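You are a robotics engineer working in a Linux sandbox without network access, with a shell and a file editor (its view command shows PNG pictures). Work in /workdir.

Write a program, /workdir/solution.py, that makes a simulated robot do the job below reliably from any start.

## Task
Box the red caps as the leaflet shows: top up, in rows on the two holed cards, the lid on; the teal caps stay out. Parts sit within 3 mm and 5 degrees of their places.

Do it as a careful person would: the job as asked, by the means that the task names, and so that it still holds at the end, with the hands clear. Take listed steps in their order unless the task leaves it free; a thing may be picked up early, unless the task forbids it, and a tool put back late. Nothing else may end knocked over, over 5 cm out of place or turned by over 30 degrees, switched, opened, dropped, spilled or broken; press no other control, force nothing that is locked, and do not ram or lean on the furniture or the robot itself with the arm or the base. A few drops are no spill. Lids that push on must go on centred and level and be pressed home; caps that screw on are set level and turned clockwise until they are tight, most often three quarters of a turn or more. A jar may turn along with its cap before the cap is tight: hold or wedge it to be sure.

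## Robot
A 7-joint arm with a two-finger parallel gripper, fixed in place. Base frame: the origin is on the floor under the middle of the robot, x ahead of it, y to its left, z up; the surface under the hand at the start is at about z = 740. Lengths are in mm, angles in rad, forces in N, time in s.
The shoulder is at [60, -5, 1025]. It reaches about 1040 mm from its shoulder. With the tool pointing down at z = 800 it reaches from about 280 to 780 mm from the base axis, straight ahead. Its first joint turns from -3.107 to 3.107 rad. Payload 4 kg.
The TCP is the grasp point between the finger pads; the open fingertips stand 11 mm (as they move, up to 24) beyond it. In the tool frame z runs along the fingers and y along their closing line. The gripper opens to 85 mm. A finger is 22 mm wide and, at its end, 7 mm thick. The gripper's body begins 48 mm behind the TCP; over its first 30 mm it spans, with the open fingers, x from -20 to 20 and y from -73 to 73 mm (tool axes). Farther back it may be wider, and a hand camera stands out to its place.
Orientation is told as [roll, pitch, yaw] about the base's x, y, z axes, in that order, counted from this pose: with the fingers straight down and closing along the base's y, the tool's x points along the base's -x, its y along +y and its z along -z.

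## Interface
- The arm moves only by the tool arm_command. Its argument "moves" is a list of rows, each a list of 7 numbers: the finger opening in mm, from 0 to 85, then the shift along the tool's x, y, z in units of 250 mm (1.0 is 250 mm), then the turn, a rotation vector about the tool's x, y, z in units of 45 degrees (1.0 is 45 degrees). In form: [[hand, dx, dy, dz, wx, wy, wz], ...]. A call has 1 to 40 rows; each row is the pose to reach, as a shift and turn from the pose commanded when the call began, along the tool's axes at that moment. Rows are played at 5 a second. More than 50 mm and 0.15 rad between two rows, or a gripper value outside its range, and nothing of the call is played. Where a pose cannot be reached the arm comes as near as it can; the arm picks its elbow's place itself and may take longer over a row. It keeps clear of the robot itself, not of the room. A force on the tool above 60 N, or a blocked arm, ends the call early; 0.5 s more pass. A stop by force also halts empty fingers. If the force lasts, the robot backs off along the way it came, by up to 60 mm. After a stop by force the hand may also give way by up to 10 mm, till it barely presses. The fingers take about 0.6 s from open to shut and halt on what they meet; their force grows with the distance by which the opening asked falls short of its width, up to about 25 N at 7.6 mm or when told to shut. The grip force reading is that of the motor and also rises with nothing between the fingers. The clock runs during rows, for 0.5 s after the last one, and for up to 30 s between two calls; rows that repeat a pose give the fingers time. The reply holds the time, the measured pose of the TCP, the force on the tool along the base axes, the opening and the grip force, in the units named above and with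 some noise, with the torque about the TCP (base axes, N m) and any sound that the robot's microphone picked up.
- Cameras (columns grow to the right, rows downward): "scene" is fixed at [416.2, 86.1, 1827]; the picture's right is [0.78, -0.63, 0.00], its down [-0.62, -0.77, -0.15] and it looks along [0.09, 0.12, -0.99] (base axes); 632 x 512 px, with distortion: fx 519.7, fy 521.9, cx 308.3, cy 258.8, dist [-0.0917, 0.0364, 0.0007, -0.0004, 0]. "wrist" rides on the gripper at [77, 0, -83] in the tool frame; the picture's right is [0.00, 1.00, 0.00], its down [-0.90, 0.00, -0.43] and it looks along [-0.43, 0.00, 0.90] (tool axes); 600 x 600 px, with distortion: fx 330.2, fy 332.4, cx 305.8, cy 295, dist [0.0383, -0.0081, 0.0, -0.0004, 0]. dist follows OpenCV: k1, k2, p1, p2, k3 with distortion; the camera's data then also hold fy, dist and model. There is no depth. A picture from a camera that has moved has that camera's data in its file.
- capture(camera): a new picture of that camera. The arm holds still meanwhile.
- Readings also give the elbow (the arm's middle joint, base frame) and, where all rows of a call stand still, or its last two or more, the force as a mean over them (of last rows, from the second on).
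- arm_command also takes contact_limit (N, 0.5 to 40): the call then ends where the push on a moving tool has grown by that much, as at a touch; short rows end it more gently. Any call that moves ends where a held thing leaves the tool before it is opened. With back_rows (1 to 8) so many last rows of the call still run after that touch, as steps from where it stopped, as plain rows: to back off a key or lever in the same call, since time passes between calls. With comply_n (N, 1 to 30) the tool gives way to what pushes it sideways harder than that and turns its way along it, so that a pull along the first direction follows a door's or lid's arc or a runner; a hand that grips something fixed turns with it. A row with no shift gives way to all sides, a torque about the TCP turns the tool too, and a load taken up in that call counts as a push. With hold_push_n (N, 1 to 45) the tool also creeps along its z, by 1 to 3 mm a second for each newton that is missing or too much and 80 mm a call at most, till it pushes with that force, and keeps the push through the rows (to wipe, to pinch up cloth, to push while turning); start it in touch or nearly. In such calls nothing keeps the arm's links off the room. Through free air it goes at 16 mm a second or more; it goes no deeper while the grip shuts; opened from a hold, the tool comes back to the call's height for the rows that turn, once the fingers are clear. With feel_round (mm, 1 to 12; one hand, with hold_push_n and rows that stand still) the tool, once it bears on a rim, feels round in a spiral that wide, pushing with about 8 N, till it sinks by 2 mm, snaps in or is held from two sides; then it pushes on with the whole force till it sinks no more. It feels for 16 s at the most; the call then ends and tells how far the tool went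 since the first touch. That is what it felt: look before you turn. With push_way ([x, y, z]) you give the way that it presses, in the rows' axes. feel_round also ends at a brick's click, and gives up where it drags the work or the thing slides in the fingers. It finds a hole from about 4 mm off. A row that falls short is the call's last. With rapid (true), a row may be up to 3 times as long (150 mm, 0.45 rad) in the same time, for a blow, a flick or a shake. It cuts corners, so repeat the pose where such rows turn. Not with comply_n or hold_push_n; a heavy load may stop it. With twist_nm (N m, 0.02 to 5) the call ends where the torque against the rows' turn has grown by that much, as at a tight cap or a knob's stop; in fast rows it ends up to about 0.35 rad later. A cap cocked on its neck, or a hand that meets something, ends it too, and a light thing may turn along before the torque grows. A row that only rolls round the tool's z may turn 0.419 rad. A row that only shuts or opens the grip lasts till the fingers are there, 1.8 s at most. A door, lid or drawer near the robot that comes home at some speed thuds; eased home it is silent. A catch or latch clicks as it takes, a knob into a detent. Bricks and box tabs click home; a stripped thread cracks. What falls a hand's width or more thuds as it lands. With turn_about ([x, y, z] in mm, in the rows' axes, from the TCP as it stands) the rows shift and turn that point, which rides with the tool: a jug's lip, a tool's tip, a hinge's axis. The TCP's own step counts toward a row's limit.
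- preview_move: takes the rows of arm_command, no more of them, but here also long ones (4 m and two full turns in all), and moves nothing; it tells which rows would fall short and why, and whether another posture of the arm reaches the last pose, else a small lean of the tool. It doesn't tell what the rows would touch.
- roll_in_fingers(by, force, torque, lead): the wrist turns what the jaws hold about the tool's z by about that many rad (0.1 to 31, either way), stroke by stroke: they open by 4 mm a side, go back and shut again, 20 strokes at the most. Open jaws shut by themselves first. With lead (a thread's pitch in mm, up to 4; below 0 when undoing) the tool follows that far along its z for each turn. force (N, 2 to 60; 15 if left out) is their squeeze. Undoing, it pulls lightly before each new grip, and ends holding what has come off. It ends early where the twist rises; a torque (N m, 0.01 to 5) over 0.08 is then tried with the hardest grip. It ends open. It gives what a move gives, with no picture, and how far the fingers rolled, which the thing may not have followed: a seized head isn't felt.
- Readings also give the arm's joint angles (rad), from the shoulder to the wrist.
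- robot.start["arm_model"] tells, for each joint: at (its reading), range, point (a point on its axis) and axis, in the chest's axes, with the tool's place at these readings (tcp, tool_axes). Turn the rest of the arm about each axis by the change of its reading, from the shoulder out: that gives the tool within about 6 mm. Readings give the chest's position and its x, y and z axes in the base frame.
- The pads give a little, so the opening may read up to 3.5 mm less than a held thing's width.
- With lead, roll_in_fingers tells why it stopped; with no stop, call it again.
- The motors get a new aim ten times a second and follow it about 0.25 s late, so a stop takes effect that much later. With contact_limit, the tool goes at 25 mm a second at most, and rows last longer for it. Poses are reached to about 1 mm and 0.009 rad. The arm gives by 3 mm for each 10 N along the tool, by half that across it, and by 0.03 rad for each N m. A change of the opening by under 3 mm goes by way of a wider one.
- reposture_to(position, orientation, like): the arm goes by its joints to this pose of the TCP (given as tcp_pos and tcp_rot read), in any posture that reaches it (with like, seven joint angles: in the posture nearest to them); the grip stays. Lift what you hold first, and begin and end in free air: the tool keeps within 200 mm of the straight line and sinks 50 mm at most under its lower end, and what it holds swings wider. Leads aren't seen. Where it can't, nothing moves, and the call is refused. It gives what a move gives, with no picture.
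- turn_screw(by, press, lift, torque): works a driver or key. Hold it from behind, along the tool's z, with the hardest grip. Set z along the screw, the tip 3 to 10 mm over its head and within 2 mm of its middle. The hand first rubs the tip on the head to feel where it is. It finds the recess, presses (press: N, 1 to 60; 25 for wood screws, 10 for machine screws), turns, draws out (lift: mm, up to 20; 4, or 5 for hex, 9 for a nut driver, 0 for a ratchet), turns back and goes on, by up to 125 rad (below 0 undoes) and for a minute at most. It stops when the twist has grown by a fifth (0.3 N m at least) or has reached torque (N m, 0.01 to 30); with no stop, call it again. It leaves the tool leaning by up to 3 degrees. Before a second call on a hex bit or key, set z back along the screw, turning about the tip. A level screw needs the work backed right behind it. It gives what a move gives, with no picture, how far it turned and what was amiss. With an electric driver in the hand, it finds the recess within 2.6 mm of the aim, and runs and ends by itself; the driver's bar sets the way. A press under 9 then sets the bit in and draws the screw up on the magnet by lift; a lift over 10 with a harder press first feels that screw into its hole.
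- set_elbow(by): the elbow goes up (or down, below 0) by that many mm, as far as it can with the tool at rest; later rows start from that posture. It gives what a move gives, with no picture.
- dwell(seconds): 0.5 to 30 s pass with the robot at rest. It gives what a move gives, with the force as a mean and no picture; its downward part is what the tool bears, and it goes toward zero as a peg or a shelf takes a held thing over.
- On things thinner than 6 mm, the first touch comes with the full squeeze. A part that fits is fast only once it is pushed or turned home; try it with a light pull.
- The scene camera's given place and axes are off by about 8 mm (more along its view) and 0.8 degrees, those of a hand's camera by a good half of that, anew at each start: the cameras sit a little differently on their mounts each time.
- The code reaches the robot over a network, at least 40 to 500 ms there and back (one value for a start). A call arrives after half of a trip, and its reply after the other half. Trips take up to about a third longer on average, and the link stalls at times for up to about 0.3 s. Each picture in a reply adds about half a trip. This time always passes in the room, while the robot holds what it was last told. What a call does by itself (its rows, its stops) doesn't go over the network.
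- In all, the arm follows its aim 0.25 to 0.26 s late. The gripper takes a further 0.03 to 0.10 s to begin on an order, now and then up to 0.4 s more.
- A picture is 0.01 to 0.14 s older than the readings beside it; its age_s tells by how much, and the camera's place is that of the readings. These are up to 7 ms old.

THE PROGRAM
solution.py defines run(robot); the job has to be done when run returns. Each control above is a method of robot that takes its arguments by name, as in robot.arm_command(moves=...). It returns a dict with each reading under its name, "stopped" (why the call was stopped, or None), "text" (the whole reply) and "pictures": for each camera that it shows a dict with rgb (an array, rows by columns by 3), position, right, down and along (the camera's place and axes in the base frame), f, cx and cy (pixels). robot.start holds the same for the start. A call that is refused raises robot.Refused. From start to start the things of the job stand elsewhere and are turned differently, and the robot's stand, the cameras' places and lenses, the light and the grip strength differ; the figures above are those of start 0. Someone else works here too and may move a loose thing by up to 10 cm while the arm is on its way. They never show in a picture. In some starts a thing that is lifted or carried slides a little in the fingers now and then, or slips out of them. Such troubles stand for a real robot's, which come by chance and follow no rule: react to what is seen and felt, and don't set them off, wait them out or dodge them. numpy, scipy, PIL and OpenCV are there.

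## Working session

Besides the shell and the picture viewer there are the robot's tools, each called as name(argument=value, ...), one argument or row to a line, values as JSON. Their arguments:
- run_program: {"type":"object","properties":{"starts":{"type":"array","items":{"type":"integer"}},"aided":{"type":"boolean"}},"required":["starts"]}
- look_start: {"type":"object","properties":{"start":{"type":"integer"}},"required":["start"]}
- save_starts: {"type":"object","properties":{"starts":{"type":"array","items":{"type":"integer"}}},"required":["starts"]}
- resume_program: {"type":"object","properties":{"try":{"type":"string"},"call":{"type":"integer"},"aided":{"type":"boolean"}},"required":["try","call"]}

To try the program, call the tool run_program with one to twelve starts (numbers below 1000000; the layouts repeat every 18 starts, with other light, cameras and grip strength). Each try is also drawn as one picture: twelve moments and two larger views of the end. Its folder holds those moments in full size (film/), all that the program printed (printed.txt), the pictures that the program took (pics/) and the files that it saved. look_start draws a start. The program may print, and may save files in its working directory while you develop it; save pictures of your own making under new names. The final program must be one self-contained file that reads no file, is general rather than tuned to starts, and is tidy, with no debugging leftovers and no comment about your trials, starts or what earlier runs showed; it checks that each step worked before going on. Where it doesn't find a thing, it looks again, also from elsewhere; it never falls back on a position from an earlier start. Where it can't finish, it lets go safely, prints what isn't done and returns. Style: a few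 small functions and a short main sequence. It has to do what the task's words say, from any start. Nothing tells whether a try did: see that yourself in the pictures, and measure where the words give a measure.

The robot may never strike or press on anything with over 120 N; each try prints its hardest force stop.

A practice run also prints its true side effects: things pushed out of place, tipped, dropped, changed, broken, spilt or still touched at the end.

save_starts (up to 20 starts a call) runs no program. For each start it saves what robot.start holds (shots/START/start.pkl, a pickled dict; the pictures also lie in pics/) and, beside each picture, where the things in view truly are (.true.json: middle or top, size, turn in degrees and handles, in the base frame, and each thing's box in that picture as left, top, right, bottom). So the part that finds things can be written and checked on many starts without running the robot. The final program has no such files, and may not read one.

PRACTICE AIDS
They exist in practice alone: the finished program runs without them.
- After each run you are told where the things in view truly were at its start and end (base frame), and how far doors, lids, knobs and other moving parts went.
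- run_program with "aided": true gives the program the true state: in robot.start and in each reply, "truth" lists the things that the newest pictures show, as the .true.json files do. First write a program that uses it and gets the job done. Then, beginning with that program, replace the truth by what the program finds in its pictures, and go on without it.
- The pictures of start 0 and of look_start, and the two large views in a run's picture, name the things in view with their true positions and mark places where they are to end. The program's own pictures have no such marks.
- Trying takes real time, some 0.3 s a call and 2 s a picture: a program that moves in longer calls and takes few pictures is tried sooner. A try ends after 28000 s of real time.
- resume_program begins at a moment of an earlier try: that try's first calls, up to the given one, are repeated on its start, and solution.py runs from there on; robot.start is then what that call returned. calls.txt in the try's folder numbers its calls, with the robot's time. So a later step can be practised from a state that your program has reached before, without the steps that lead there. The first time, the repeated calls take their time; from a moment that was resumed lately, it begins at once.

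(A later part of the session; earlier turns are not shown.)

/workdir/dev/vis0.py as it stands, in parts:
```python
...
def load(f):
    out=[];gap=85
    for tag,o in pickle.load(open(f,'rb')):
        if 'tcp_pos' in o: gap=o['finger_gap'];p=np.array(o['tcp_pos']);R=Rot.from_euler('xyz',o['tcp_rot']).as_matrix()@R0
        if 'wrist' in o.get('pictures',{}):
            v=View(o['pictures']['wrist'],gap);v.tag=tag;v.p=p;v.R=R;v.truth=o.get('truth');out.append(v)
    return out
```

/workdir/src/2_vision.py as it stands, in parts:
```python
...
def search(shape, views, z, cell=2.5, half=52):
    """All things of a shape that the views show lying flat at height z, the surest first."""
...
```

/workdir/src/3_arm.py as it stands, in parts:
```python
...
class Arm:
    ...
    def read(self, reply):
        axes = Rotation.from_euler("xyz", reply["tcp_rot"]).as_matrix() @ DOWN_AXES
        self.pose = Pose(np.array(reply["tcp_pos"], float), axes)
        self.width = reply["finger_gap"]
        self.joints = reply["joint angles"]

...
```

```bash
cd /workdir; python3 - <<'E'
import re,glob,numpy as np
A=[]
for f in sorted(glob.glob('runs/013*/dbg.txt')):
    txt=open(f).read();ag=[];a=[]
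    L=txt.split('\n')
    for i,l in enumerate(L):
        if 'TOPS' in l:
            a+=[tuple(map(float,m)) for m in re.findall(r'\(([-\d.]+),([-\d.]+);([\d.]+)\)',l)]
            m=re.search(r'refit carton True ag (\S+)',L[i-1])
            if m: ag.append(float(m.group(1)))
    a=np.array(a);d=np.hypot(a[:,0],a[:,1])
    print(f[5:17],len(a),'off',np.percentile(d,[50,95,100]).round(1),'ag',np.percentile(a[:,2],[0,5,50]).round(2),'carton',min(ag),'doubt',txt.count('DOUBT'))
E
grep -v -E "pic |settle|refit carton True|refit card True|refit cap True|STOP|set_down True|measure_grip" runs/013_start8/dbg.txt | cut -c1-190 | sed -n 10,150p
```

```text
013_start12/ 79 off [0.6 1.3 1.7] ag [0.58 0.77 0.9 ] carton 1.0 doubt 7
013_start13/ 78 off [0.5 1.3 1.6] ag [0.56 0.76 0.9 ] carton 0.99 doubt 6
013_start14/ 79 off [0.5 1.2 1.4] ag [0.63 0.76 0.9 ] carton 1.0 doubt 7
013_start15/ 77 off [1.1 1.4 1.7] ag [0.76 0.77 0.92] carton 1.0 doubt 5
013_start17/ 72 off [0.5 1.3 1.6] ag [0.58 0.76 0.92] carton 0.99 doubt 0
013_start22/ 86 off [0.6 1.9 2.2] ag [0.58 0.73 0.9 ] carton 1.0 doubt 9
013_start28/ 49 off [0.8 1.3 2.2] ag [0.58 0.64 0.9 ] carton 1.0 doubt 7
013_start6/d 73 off [0.8 1.2 1.2] ag [0.58 0.71 0.9 ] carton 0.99 doubt 1
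013_start8/d 91 off [0.7 1.3 1.4] ag [0.   0.61 0.85] carton 1.0 doubt 8
013_start9/d 78 off [0.6 1.3 1.9] ag [0.61 0.74 0.9 ] carton 0.99 doubt 6
    cap mid [ 529.1 -319.5  755.1] tilt 0 axis 39 yaw 0
[41 110s] close_on True card at [ 755.9 -310.   740.2] err [ 0.6 -0.1 -0.1] w 4.2 head 2 lean 14
[41 110s] FAULTS {'n': 0, 'checks': 0, 'rng': Generator(PCG64) at 0x7FCC63567AE0, 'before': {9, 10, 14}, 'after': {17, 3}, 'doubt': {np.int64(2), np.int64(12)}, 'quit': False}
[57 139s] misplaced 0.5 card [0.1 0.1 4.5] r[  -0.     0.3 -179.8]
[57 139s] lay_card done
[65 153s] close_on True cap at [ 382.8 -144.8  740.2] err [0.9 0.5 0.6] w 30.7 head 269 lean 0
[80 177s] DOUBT
[90 195s] relocate_carton True carton mid [ 566.  -108.9  766.6] tilt 0 axis 111 yaw -91 true [566.0, -108.0, 767.0] -91.0 tilt 0
[90 195s] TOPS 1 (-0.4,-0.4;0.89) (-0.5,-0.2;0.92) card [0.1 0.1 4.5]
[98 210s] close_on True cap at [652.5  65.3 744.2] err [0.6 0.8 0.6] w 30.6 head 269 lean 0
[101 214s] SHOVE [-49.3  80.    0. ]
[119 241s] refit carton False ag 0.09 [516.5 -28.2 739.6] r[  0.   -0.  -91.3]
[119 241s] TOPS 1 card [0.1 0.  4.5]
[119 241s] fill_card raised CartonGone('the carton is not where it was')
[138 266s] refit carton False ag 0.05 [516.5 -28.2 739.6] r[  0.   -0.  -91.3]
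[138 266s] relocate_carton True carton mid [ 565.8 -108.8  766.8] tilt 0 axis 154 yaw -91 true [566.0, -108.0, 767.0] -91.0 tilt 0
[147 287s] relocate_carton True carton mid [ 565.7 -108.5  766.6] tilt 0 axis 135 yaw -91 true [566.0, -108.0, 767.0] -91.0 tilt 0
[147 287s] refit lid True ag 0.98 [ 750.9 -120.6  740.2] r[-0.   0.  88.9]
[147 287s] look_again caps 15 + 2 trays 2 teal 2
    carton mid [ 565.7 -108.5  766.6] tilt 0 axis 135 yaw -91 true [566.0, -108.0, 767.0] -91.0 tilt 0
    lid mid [ 750.9 -120.6  749.7] tilt 0 axis 175 yaw 89
    card mid [765.8 101.6 743. ] tilt 0 axis 100 yaw 89 true [766.0, 102.0, 752.0] -91.0 tilt 0
    cap mid [541.9 -51.3 757.4] tilt 0 axis 20 yaw -0 true [542.0, -50.0, 757.0] 176.0 tilt 0
    true tilted []
[147 287s] recover done
[162 323s] relocate_carton True carton mid [ 565.6 -108.5  766.6] tilt 0 axis 94 yaw -91 true [566.0, -108.0, 767.0] -91.0 tilt 0
[162 323s] TOPS 1 (-0.8,-0.5;0.85) (-0.0,0.1;0.00) (-0.0,0.1;0.00) card [0.1 0.  4.5]
[162 323s] fill_card raised Trouble('a cap does not stand in its place')
[181 350s] relocate_carton True carton mid [ 565.9 -108.9  766.9] tilt 0 axis 100 yaw -91 true [566.0, -108.0, 767.0] -91.0 tilt 0
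[190 365s] relocate_carton True carton mid [ 565.5 -108.5  766.7] tilt 0 axis 101 yaw -91 true [566.0, -108.0, 767.0] -91.0 tilt 0
[190 365s] refit lid True ag 0.96 [ 751.  -120.7  740.3] r[-0.   0.  88.8]
[190 365s] look_again caps 15 + 1 trays 2 teal 2
    carton mid [ 565.5 -108.5  766.7] tilt 0 axis 101 yaw -91 true [566.0, -108.0, 767.0] -91.0 tilt 0
    lid mid [ 751.  -120.7  749.8] tilt 0 axis 174 yaw 89
    card mid [765.9 101.2 743.2] tilt 0 axis 90 yaw 89 true [766.0, 102.0, 752.0] -91.0 tilt 0
    cap mid [542.2 -51.3 757.6] tilt 0 axis 8 yaw -0 true [542.0, -50.0, 757.0] 176.0 tilt 0
    true tilted []
[190 365s] recover done
[195 382s] TOPS 1 (-0.9,-0.5;0.85) card [0.1 0.  4.5]
[206 402s] examine cap mid [541.8 -50.8 757.4] tilt 1 axis -22 yaw 0 true [542.0, -50.0, 757.0] 176.0 tilt 0
[213 415s] close_on True cap at [541.7 -50.7 746.9] err [-0.3  0.7 -0.2] w 30.3 head 269 lean 0
[216 424s] put_down at [ 404.1 -182.7  775.9] lean 1
[223 436s] close_on True cap at [ 403.8 -182.8  740.2] err [ 0.3  0.7 -0.7] w 30.4 head 269 lean 0
[244 468s] TOPS 1 (-0.9,-0.6;0.87) (-0.1,0.5;0.84) card [-0.4  0.1  4.5]
[252 482s] close_on True cap at [ 634.2 -311.   744.2] err [0.4 0.2 0.6] w 30.1 head 269 lean 0
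[268 507s] TOPS 1 (-0.7,-0.6;0.77) (-0.1,0.5;0.89) (-0.3,-0.7;0.77) card [-0.5  0.   4.5]
[277 523s] close_on True cap at [327.4 -78.5 740.2] err [-0.4 -0.5  0.1] w 30.5 head 269 lean 0
[291 545s] TOPS 1 (-0.8,-0.6;0.90) (-0.1,0.3;0.79) (-0.3,-1.0;0.73) (0.5,-0.5;0.69) card [-0.8  0.1  4.5]
[298 558s] close_on True cap at [535.7 133.  744.2] err [ 0.3 -0.3  0.3] w 29.1 head 269 lean 0
[299 562s] fill_card raised Trouble('a cap slipped out of the fingers')
[318 592s] relocate_carton True carton mid [ 566.7 -108.5  766.9] tilt 0 axis 98 yaw -91 true [567.0, -108.0, 767.0] -91.0 tilt 0
[327 607s] relocate_carton True carton mid [ 566.4 -108.4  766.7] tilt 0 axis 98 yaw -91 true [567.0, -108.0, 767.0] -91.0 tilt 0
[327 607s] refit lid True ag 0.98 [ 750.9 -120.7  740.2] r[-0.   0.  88.9]
[327 607s] look_again caps 12 + 4 trays 2 teal 2
    carton mid [ 566.4 -108.4  766.7] tilt 0 axis 98 yaw -91 true [567.0, -108.0, 767.0] -91.0 tilt 0
    lid mid [ 750.9 -120.7  749.7] tilt 0 axis 141 yaw 89
    card mid [765.7 101.5 743.2] tilt 0 axis 96 yaw 89 true [766.0, 102.0, 752.0] -91.0 tilt 0
    cap mid [548.7 -78.2 763.7] tilt 65 axis 33 yaw 56 true [548.0, -78.0, 763.0] -71.0 tilt 111
    true tilted [('drained cap', [548.0, -78.0, 763.0], 111)]
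[327 607s] recover done
[332 625s] TOPS 1 (-0.8,-0.6;0.89) (-0.1,0.3;0.85) (-0.1,-1.2;0.87) (0.5,-0.3;0.74) card [-0.8  0.1  4.5]
[343 646s] examine cap mid [548.4 -77.9 762.7] tilt 66 axis 35 yaw -5 true [548.0, -78.0, 763.0] -71.0 tilt 111
[348 657s] hover_over cost 14.5 gap 35.5
[352 664s] close_on True cap at [540.6 -83.4 758.4] err [-0.6  1.6 -0.4] w 30.8 head 35 lean -12
[352 664s] SHOVE [-55.5 -50.8   0. ]
[356 676s] put_down at [365.9 162.5 769.8] lean 54
[361 704s]   REPOSTURE from [-1.1  0.6 -0.6  1.6 -2.8 -1.   2. ]
[368 715s] close_on True cap at [ 406.9 -312.1  740.2] err [0.7 0.  1.5] w 30.2 head 269 lean 0
[368 715s] SHOVE [ 57.3 -32.3   0. ]
[371 720s] refit carton False ag 0.10 [ 568.1 -191.1  739.5] r[  0.   -0.  -91.5]
[371 720s] fill_card raised CartonGone('the carton is not where it was')
[381 738s] refit carton False ag 0.40 [ 568.1 -191.1  739.5] r[  0.   -0.  -91.5]
[381 738s] relocate_carton True carton mid [ 566.5 -108.4  766.4] tilt 0 axis 92 yaw -91 true [567.0, -108.0, 767.0] -91.0 tilt 0
[381 738s] recover done
[400 773s] TOPS 1 (-1.0,-0.9;0.77) (-0.1,0.0;0.89) (-0.1,-1.4;0.90) (0.5,-0.6;0.76) (-1.2,0.4;0.76) card [-0.6 -0.4  4.5]
[408 788s] close_on True cap at [356.6  18.3 740.2] err [ 0.3 -0.4  1.3] w 29.6 head 269 lean 0
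[423 811s] TOPS 1 (-1.1,-0.8;0.89) (-0.1,0.1;0.95) (-0.2,-1.3;0.82) (0.2,-0.6;0.71) (-0.7,0.5;0.79) (0.5,0.3;0.97) card [-0.7 -0.5  4.5]
[431 826s] close_on True cap at [651.3 134.5 744.2] err [-0.1  0.7 -0.3] w 30.5 head 269 lean 0
[448 852s] DOUBT
[448 852s] DOUBT
[448 852s] DOUBT
[448 852s] DOUBT
[448 852s] DOUBT
[448 852s] DOUBT
[448 852s] DOUBT
[458 871s] relocate_carton True carton mid [ 565.6 -108.1  766.7] tilt 0 axis 96 yaw -91 true [566.0, -108.0, 767.0] -91.0 tilt 0
[458 871s] TOPS 1 (-0.9,-0.6;0.89) (-0.1,0.5;0.87) (-0.2,-0.8;0.87) (0.5,-0.1;0.79) (-0.7,0.8;0.77) (0.5,0.6;0.97) (-0.1,0.2;0.92) (-1.0,-0.4;0.93) (-0.2,0.5;0.92) (-0.3,-0.9;0.94) (0.7,-0.3
[465 884s] close_on True cap at [382.8  80.5 740.2] err [-0.4 -0.1  0. ] w 30.0 head 269 lean 0
[486 916s] TOPS 1 (-0.8,-0.6;0.87) (0.0,0.4;0.94) (0.2,-1.0;0.89) (0.7,-0.1;0.77) (-0.6,0.9;0.77) (0.5,0.6;0.98) (0.2,0.2;0.97) (0.6,0.0;0.84) card [-1.  -0.1  4.5]
[486 916s] fill_card done
[494 932s] close_on True card at [765.5 101.6 740.3] err [1.1 0.5 0.7] w 3.8 head -1 lean 4
[494 932s] SHOVE [-91.3  -1.8   0. ]
[495 935s] lay_card raised Trouble('a card slipped out of the fingers')
[514 961s] refit carton False ag 0.15 [ 474.2 -109.5  739.5] r[  0.   -0.  -91.2]
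[514 961s] relocate_carton True carton mid [ 565.8 -108.5  766.7] tilt 0 axis 129 yaw -91 true [566.0, -108.0, 767.0] -91.0 tilt 0
[523 982s] relocate_carton True carton mid [ 565.7 -108.   766.4] tilt 0 axis 108 yaw -91 true [566.0, -108.0, 767.0] -91.0 tilt 0
[523 982s] refit card False ag 0.05 [601.8  -2.2 822.7] r[-0.5  0.1 89.1]
[523 982s] refit card False ag 0.09 [601.8  -2.2 822.7] r[-0.5  0.1 89.1]
[523 982s] refit card False ag 0.10 [ 565.7 -108.   767.1] r[  0.   -0.  -91.3] true [566.0, -107.0, 756.0] -91.0 tilt 0
[523 982s] refit card False ag 0.05 [ 565.7 -108.   767.1] r[  0.   -0.  -91.3] true [566.0, -107.0, 756.0] -91.0 tilt 0
[523 982s] search_fallen 0.97 card mid [720.7  72.2 749.5] tilt 6 axis 0 yaw 89 true [722.0, 73.0, 758.0] -91.0 tilt 7
[523 982s] refit lid True ag 0.99 [ 750.9 -120.7  739.9] r[-0.   0.  88.9]
[523 982s] look_again caps 8 + 8 trays 2 teal 2
    carton mid [ 565.7 -108.   766.4] tilt 0 axis 108 yaw -91 true [566.0, -108.0, 767.0] -91.0 tilt 0
    lid mid [ 750.9 -120.7  749.4] tilt 0 axis 131 yaw 89
    card mid [720.7  72.2 749.5] tilt 6 axis 0 yaw 89 true [722.0, 73.0, 758.0] -91.0 tilt 7
    true tilted [('holed card', [722.0, 73.0, 758.0], 7), ('drained cap', [359.0, 174.0, 750.0], 180)]
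[523 982s] recover done
[531 1028s] close_on True card at [720.   72.4 747. ] err [0.8 1.5 0.6] w 4.0 head -1 lean -4
[547 1055s] misplaced 1.0 card [ 0.  -0.1 28.3] r[  0.    0.3 179.9]
[547 1055s] lay_card done
[554 1068s] close_on True cap at [ 637.7 -393.3  744.2] err [0.3 1.  0.6] w 29.2 head 269 lean 0
[567 1089s] set_down False err [ 0.4 -0.1  1.7] cap
[582 1111s] TOPS 2 (0.7,0.0;0.85) card [ 0.2  0.  28.3]
[589 1124s] close_on True cap at [452.3 187.3 740.2] err [ 0.1  0.5 -0.7] w 29.2 head 269 lean 0
[592 1130s] SHOVE [-43.3 -51.4   0. ]
[599 1140s] set_down False err [ 0.   0.4 23.6] cap
[602 1143s] refit carton False ag 0.08 [ 522.3 -158.9  739.6] r[  0.   -0.  -91.2]
[602 1143s] fill_card raised CartonGone('the carton is not where it was')
[612 1162s] refit carton False ag 0.05 [ 522.3 -158.9  739.6] r[  0.   -0.  -91.2]
[612 1162s] relocate_carton True carton mid [ 566.  -108.4  766.6] tilt 0 axis -18 yaw -91 true [566.0, -108.0, 767.0] -91.0 tilt 0
[612 1162s] recover done
[628 1192s] TOPS 2 (0.7,0.0;0.89) (0.2,-0.2;0.65) card [ 0.2  0.1 28.3]
[635 1206s] close_on True cap at [ 422.8 -405.5  740.2] err [-0.4  0.2  0.1] w 30.5 head 269 lean 0
[651 1230s] TOPS 2 (0.7,-0.0;0.87) (0.2,-0.3;0.73) (0.5,0.8;0.65) card [ 0.1  0.1 28.3]
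[666 1259s] examine cap mid [358.9 173.9 751.2] tilt 179 axis -115 yaw -1 true [359.0, 174.0, 750.0] -11.0 tilt 180
[670 1266s] hover_over cost 29.5 gap 39.0
[673 1272s] close_on True cap at [358.9 174.  761.7] err [-0.4  0.6 -0.3] w 30.6 head 269 lean -25
[675 1281s]   KEY out of reach, approached as far as the arm can row 6 (row 6: joint 4 at its end (1 is at the shoulder); short by 2.0 mm and 0.105 rad)
[679 1293s] put_down at [373.5 137.9 763.4] lean 62
[689 1310s] examine cap mid [364.2 158.5 755.2] tilt 90 axis 118 yaw -147 true [364.0, 159.0, 755.0] -153.0 tilt 91
[694 1320s] hover_over cost 9.9 gap 39.0
[698 1328s] close_on True cap at [369.1 149.2 755.3] err [ 0.1 -0.6  0.3] w 30.4 head 118 lean -25
[699 1331s] put_down raised Trouble('a cap slipped out of the fingers')
[699 1331s] fill_card raised Trouble('a cap slipped out of the fingers')
[719 1367s] relocate_carton True carton mid [ 566.6 -108.4  766.9] tilt 0 axis 102 yaw -91 true [567.0, -108.0, 767.0] -91.0 tilt 0
[728 1382s] relocate_carton True carton mid [ 566.4 -108.2  766.7] tilt 0 axis 98 yaw -91 true [567.0, -108.0, 767.0] -91.0 tilt 0
[728 1382s] refit lid True ag 0.98 [ 751.  -120.7  740.1] r[-0.   0.  88.9]
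[728 1382s] look_again caps 5 + 3 trays 2 teal 2
    carton mid [ 566.4 -108.2  766.7] tilt 0 axis 98 yaw -91 true [567.0, -108.0, 767.0] -91.0 tilt 0
    lid mid [ 751.  -120.7  749.6] tilt 0 axis 110 yaw 89
```

```bash
cd /workdir; python3 - <<'E'
import pickle,json,glob
for s in range(18):
    st=pickle.load(open(f'shots/{s}/start.pkl','rb'))
    t=json.load(open(glob.glob(f'shots/{s}/**/*scene*.true.json',recursive=True)[0]))
    t=t if isinstance(t,list) else t.get('things',t)
    c=[x for x in t if 'cap carton' in x['name']]
    print(s,st['tcp_pos'],c[0].get('centre',c[0].get('middle')) if c else None)
E
grep -h "set_down False" runs/013*/dbg.txt | cut -c1-100; grep -h "misplaced" runs/013*/dbg.txt | awk '{print $5,$4}' | sort | uniq -c
```

```text
0 [506.0, 208.5, 989.6] [578.0, 199.0, 767.0]
1 [420.5, 13.9, 1073.4] [621.0, 63.0, 767.0]
2 [306.4, 343.0, 1043.1] [555.0, 179.0, 767.0]
3 [543.3, 4.8, 987.3] [622.0, 60.0, 767.0]
4 [161.2, 395.5, 1091.3] [567.0, 263.0, 767.0]
5 [465.1, 196.9, 1058.7] [557.0, 106.0, 767.0]
6 [417.1, 193.5, 1087.0] [574.0, 119.0, 767.0]
7 [425.9, 172.9, 1040.9] [573.0, 190.0, 767.0]
8 [408.3, -122.6, 1092.5] [566.0, -108.0, 767.0]
9 [344.4, 304.6, 1027.5] [575.0, 87.0, 767.0]
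10 [428.4, 132.6, 1040.4] [552.0, 252.0, 767.0]
11 [270.6, 371.7, 1079.1] [571.0, 177.0, 767.0]
12 [256.4, 381.9, 1064.7] [577.0, 183.0, 767.0]
13 [332.5, 317.6, 1024.3] [580.0, 261.0, 767.0]
14 [540.2, -60.1, 992.1] [560.0, 205.0, 767.0]
15 [492.5, -170.2, 1062.4] [448.0, 116.0, 767.0]
16 [412.1, 182.6, 1068.3] [572.0, 230.0, 767.0]
17 [388.6, 185.2, 994.6] [573.0, 260.0, 767.0]
[360 591s] set_down False err [-0.5 -0.2 24. ] cap
[186 386s] set_down False err [0.4 0.6 5.3] cap
[380 754s] set_down False err [ 0.4  0.2 23.8] cap
[214 436s] set_down False err [ 0.8  0.3 47. ] cap
[548 1054s] set_down False err [ 0.5 -0.4 20.2] cap
[151 289s] set_down False err [-0.2  0.1 46.9] cap
[233 430s] set_down False err [-0.8 -0.4 -4.6] cap
[99 202s] set_down False err [-0.3 -0.3 47.1] cap
[462 856s] set_down False err [ 0.4  0.  -3.6] cap
[259 556s] set_down False err [ 0.1 -0.5 20.4] cap
[265 566s] set_down False err [ 0.  -0.1 20.1] cap
[272 578s] set_down False err [ 0.7 -0.8 20.2] cap
[589 1212s] set_down False err [-0.5 -0.5  8. ] cap
[127 292s] set_down False err [ 0.6  0.6 47.2] cap
[204 451s] set_down False err [ 0.3  0.5 46.5] cap
[84 180s] set_down False err [0.2 0.4 5.2] cap
[419 735s] set_down False err [ 0.9 -0.4 23.5] cap
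[567 1089s] set_down False err [ 0.4 -0.1  1.7] cap
[599 1140s] set_down False err [ 0.   0.4 23.6] cap
[191 339s] set_down False err [-0.5  1.3 20.6] cap
[502 816s] set_down False err [ 0.7  0.4 23.4] cap
      3 card 0.5
      5 card 0.6
      3 card 0.7
      4 card 0.8
      2 card 0.9
      3 card 1.0
      2 lid 0.5
      1 lid 0.6
      1 lid 1.0
      3 lid 1.1
      1 lid 1.3
      1 lid 1.5
```

```bash
cd /workdir; awk -F'[][ ]' '$2>=225 && $2<=420' runs/013_start22/dbg.txt | grep -v -E "pic |settle" | cut -c1-200
```

```text
[226 491s] refit cap True ag 1.00 [378.8 338.4 740.1] r[ 0. -0. -0.] true [379.0, 339.0, 750.0] 158.0 tilt 0
[230 500s] close_on True cap at [378.8 338.4 740. ] err [-0.1  0.3 -0.1] w 29.1 head 87 lean 0
[233 505s] refit carton True ag 0.98 [568.7 263.1 740. ] r[ -0.   -0.  -92.6] true [569.0, 263.0, 767.0] -93.0 tilt 0
[233 505s] refit card True ag 0.93 [569.  262.8 744.6] r[  0.    0.3 -93. ] true [569.0, 263.0, 756.0] -93.0 tilt 0
[233 505s] measure_grip cap ag 1.00 [-0.1 -0.1 35.4] r[-179.9   -0.1   87.4]
[239 518s]   STOP stopped in row 6: the force on the tool changed by as much as was aske [546.3, 320.1, 782.0] F [0.0, -0.7, 0.0] gap 29.1
[239 518s] set_down True err [ 0.5  0.4 -0.1] cap
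[245 527s] refit carton True ag 1.00 [568.5 262.9 739.8] r[ -0.   -0.  -92.5] true [569.0, 263.0, 767.0] -93.0 tilt 0
[245 527s] TOPS 1 (0.9,0.0;0.89) (-0.0,-0.3;0.94) (0.4,0.2;0.92) (0.9,-0.6;0.89) (-0.2,1.5;0.87) card [0.3 0.3 4.6]
[249 535s] refit cap True ag 0.99 [548.9 496.1 743.2] r[ 0. -0.  0.] true [549.0, 497.0, 754.0] 127.0 tilt 0
[253 544s] close_on True cap at [548.9 496.5 744. ] err [ 0.2 -0.4  0.5] w 29.5 head 87 lean 0
[256 549s] refit carton True ag 1.00 [568.6 262.9 739.7] r[ -0.   -0.  -92.5] true [569.0, 263.0, 767.0] -93.0 tilt 0
[256 549s] refit card True ag 0.88 [568.9 262.7 744.3] r[  0.    0.3 -92.9] true [569.0, 263.0, 756.0] -93.0 tilt 0
[256 549s] measure_grip cap ag 1.00 [ 0.9 -0.1 36. ] r[-179.9   -0.1   87.4]
[256 549s] SHOVE [ -5.9 -31.6   0. ]
[259 556s]   STOP stopped in row 5: the force on the tool changed by as much as was aske [538.0, 251.5, 803.1] F [-0.4, 0.0, 0.0] gap 29.5
[259 556s] set_down False err [ 0.1 -0.5 20.4] cap
[262 560s] refit carton True ag 0.70 [567.1 231.  739.7] r[ -0.   -0.  -92.5]
[262 560s] refit card False ag 0.52 [567.4 230.8 744.3] r[  0.    0.3 -93. ]
[262 560s] measure_grip cap ag 1.00 [ 1.1 -0.1 36. ] r[-179.9   -0.1   87.4]
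[265 566s]   STOP stopped in row 5: the force on the tool changed by as much as was aske [542.4, 251.4, 802.8] F [-0.6, 0.0, 1.8] gap 29.5
[265 566s] set_down False err [ 0.  -0.1 20.1] cap
[268 570s] refit carton True ag 0.71 [567.1 231.6 739.8] r[ -0.   -0.  -92.5]
[268 570s] refit card False ag 0.51 [567.5 231.4 744.4] r[  0.    0.3 -92.9]
[268 570s] measure_grip cap ag 1.00 [ 1.1 -0.  36. ] r[-179.9   -0.1   87.4]
[272 578s]   STOP stopped in row 5: the force on the tool changed by as much as was aske [543.0, 251.2, 802.9] F [-0.3, 0.7, 1.6] gap 29.2
[272 578s] set_down False err [ 0.7 -0.8 20.2] cap
[272 578s] fill_card raised Trouble('a cap does not go into its hole')
[275 590s]   STOP stopped in row 9: the force on the tool changed by as much as was aske [419.2, 249.5, 776.1] F [0.4, 0.4, 0.2] gap 29.2
[276 592s] put_down at [419.2 249.5 776.1] lean -0
[295 630s] refit carton False ag 0.55 [567.1 231.6 739.8] r[ -0.   -0.  -92.5]
[295 630s] relocate_carton True carton mid [568.9 262.9 766.8] tilt 0 axis 113 yaw -93 true [569.0, 263.0, 767.0] -93.0 tilt 0
[304 655s] refit carton True ag 1.00 [568.7 263.1 739.8] r[  0.   -0.  -92.5] true [569.0, 263.0, 767.0] -93.0 tilt 0
[304 655s] relocate_carton True carton mid [568.7 263.1 766.8] tilt 0 axis 95 yaw -93 true [569.0, 263.0, 767.0] -93.0 tilt 0
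[304 655s] refit card True ag 0.99 [780.2 527.9 739.9] r[ -0.   -0.  106.6] true [780.0, 528.0, 752.0] -73.0 tilt 0
[304 655s] refit lid True ag 0.98 [740.8 276.4 740. ] r[ 0.   0.  97.1]
[304 655s] look_again caps 11 + 5 trays 2 teal 2
[304 655s] recover done
[310 678s] refit carton True ag 1.00 [568.7 263.  740. ] r[  0.   -0.  -92.5] true [569.0, 263.0, 767.0] -93.0 tilt 0
[310 678s] DOUBT
[310 678s] DOUBT
[310 678s] DOUBT
[310 678s] DOUBT
[310 678s] DOUBT
[319 694s] refit carton True ag 0.99 [568.6 263.1 740. ] r[ -0.   -0.  -92.5] true [569.0, 263.0, 767.0] -93.0 tilt 0
[319 694s] relocate_carton True carton mid [568.6 263.1 767. ] tilt 0 axis 80 yaw -93 true [569.0, 263.0, 767.0] -93.0 tilt 0
[319 694s] TOPS 1 (0.6,0.4;0.89) (-0.4,0.0;0.94) (-0.0,0.5;0.95) (0.6,-0.3;0.79) (-0.6,1.9;0.82) (0.5,0.6;0.85) (-0.3,0.2;0.89) (-0.1,0.5;0.91) (0.1,-0.5;0.96) (-0.5,1.7;0.91) card [0.2 0.3 4.6]
[324 707s] refit cap True ag 1.00 [419.7 248.1 740.3] r[ 0. -0. -0.] true [420.0, 249.0, 750.0] -17.0 tilt 0
[327 714s] close_on True cap at [419.7 248.  740. ] err [ 0.1  0.2 -0.3] w 29.7 head 87 lean 0
[330 718s] refit carton True ag 0.99 [568.7 263.4 739.8] r[ -0.   -0.  -92.5] true [569.0, 263.0, 767.0] -93.0 tilt 0
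[330 718s] refit card True ag 0.88 [569.3 263.5 744.4] r[  0.    0.3 -93. ] true [569.0, 263.0, 756.0] -93.0 tilt 0
[330 718s] measure_grip cap ag 1.00 [ 0.1 -0.1 35.2] r[179.7  -0.3  87.5]
[337 732s]   STOP stopped in row 5: the force on the tool changed by as much as was aske [545.1, 285.6, 781.7] F [-0.1, -0.7, 0.1] gap 29.7
[337 732s] set_down True err [ 0.8  0.4 -0.2] cap
[343 741s] refit carton True ag 1.00 [568.7 263.2 739.8] r[ -0.   -0.  -92.5] true [569.0, 263.0, 767.0] -93.0 tilt 0
[343 741s] TOPS 1 (0.5,0.4;0.89) (-0.4,-0.0;0.94) (0.1,0.5;0.87) (0.7,-0.3;0.82) (-0.5,1.7;0.95) (-0.8,1.5;0.98) card [-0.2  0.7  4.6]
[347 749s] refit cap True ag 1.00 [337.9 139.8 740.4] r[ 0. -0. -0.]
[352 759s] close_on True cap at [337.9 139.6 740. ] err [-0.7 -1.2  0.5] w 30.5 head 87 lean 0
[355 765s] refit carton True ag 1.00 [568.6 263.4 739.8] r[ -0.   -0.  -92.5] true [569.0, 263.0, 767.0] -93.0 tilt 0
[355 765s] refit card True ag 0.77 [569.2 263.5 744.4] r[  0.    0.3 -93. ] true [570.0, 263.0, 756.0] -93.0 tilt 0
[355 765s] measure_grip cap ag 0.92 [ 1.6  0.  36. ] r[179.9  -0.4  87.4]
[361 777s]   STOP stopped in row 6: the force on the tool changed by as much as was aske [542.7, 242.7, 782.2] F [0.9, -0.1, 0.1] gap 30.5
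[361 777s] set_down True err [ 0.7 -0.  -0.5] cap
[367 786s] refit carton True ag 1.00 [568.1 263.2 739.8] r[ -0.   -0.  -92.6] true [568.0, 263.0, 767.0] -93.0 tilt 0
[367 786s] TOPS 1 (0.5,0.7;0.87) (-0.5,0.4;0.94) (-0.2,0.9;0.95) (0.4,0.2;0.89) (-0.6,2.1;0.87) (-0.8,1.9;0.97) (-0.5,1.2;0.98) card [-0.2  0.6  4.6]
[371 794s] refit cap True ag 1.00 [413.6   8.9 740.2] r[ 0. -0. -0.]
[375 802s] close_on True cap at [413.6   8.8 740. ] err [-0.2  0.7 -0.1] w 29.4 head 87 lean 0
[375 802s] SHOVE [21.1 34.7  0. ]
[378 808s] refit carton False ag 0.22 [589.2 297.9 739.8] r[ -0.   -0.  -92.6]
[378 808s] fill_card raised CartonGone('the carton is not where it was')
[387 825s] refit carton False ag 0.03 [589.2 297.9 739.8] r[ -0.   -0.  -92.6]
[387 825s] relocate_carton True carton mid [567.9 263.  767. ] tilt 0 axis 44 yaw -93 true [568.0, 263.0, 767.0] -93.0 tilt 0
[387 825s] recover done
[391 840s] refit carton True ag 1.00 [567.9 263.2 739.8] r[ -0.   -0.  -92.6] true [568.0, 263.0, 767.0] -93.0 tilt 0
[391 840s] refit card True ag 0.91 [568.8 263.4 744.4] r[  0.    0.3 -93. ] true [569.0, 263.0, 756.0] -93.0 tilt 0
[391 840s] measure_grip cap ag 1.00 [-0.7 -0.  35.4] r[179.9  -0.   87.5]
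[397 852s]   STOP stopped in row 6: the force on the tool changed by as much as was aske [540.5, 209.8, 781.8] F [0.5, 0.4, 0.2] gap 29.4
[397 852s] set_down True err [ 0.7 -0.1 -0.3] cap
[403 861s] refit carton True ag 1.00 [568.2 263.  739.9] r[ -0.   -0.  -92.6] true [568.0, 263.0, 767.0] -93.0 tilt 0
[403 861s] TOPS 1 (0.5,0.7;0.87) (-0.5,0.3;0.97) (-0.1,0.9;0.97) (0.4,0.1;0.90) (-0.6,2.1;0.90) (-0.9,1.9;1.00) (-0.4,1.2;0.95) (-0.8,0.9;0.87) card [-0.2  0.9  4.6]
[403 861s] fill_card done
[407 870s] refit card True ag 1.00 [780.  528.  740.4] r[ -0.   -0.  106.7] true [780.0, 528.0, 752.0] -73.0 tilt 0
[410 877s] close_on True card at [780.  528.  740.4] err [-0.1  1.  -0.4] w 3.9 head 17 lean 38
[413 884s] refit carton True ag 0.93 [568.  262.8 739.9] r[ -0.   -0.  -92.6] true [568.0, 263.0, 767.0] -93.0 tilt 0
[413 884s] measure_grip card ag 0.93 [-14.4   0.1  32.4] r[-142.2    0.2  -90. ]
```

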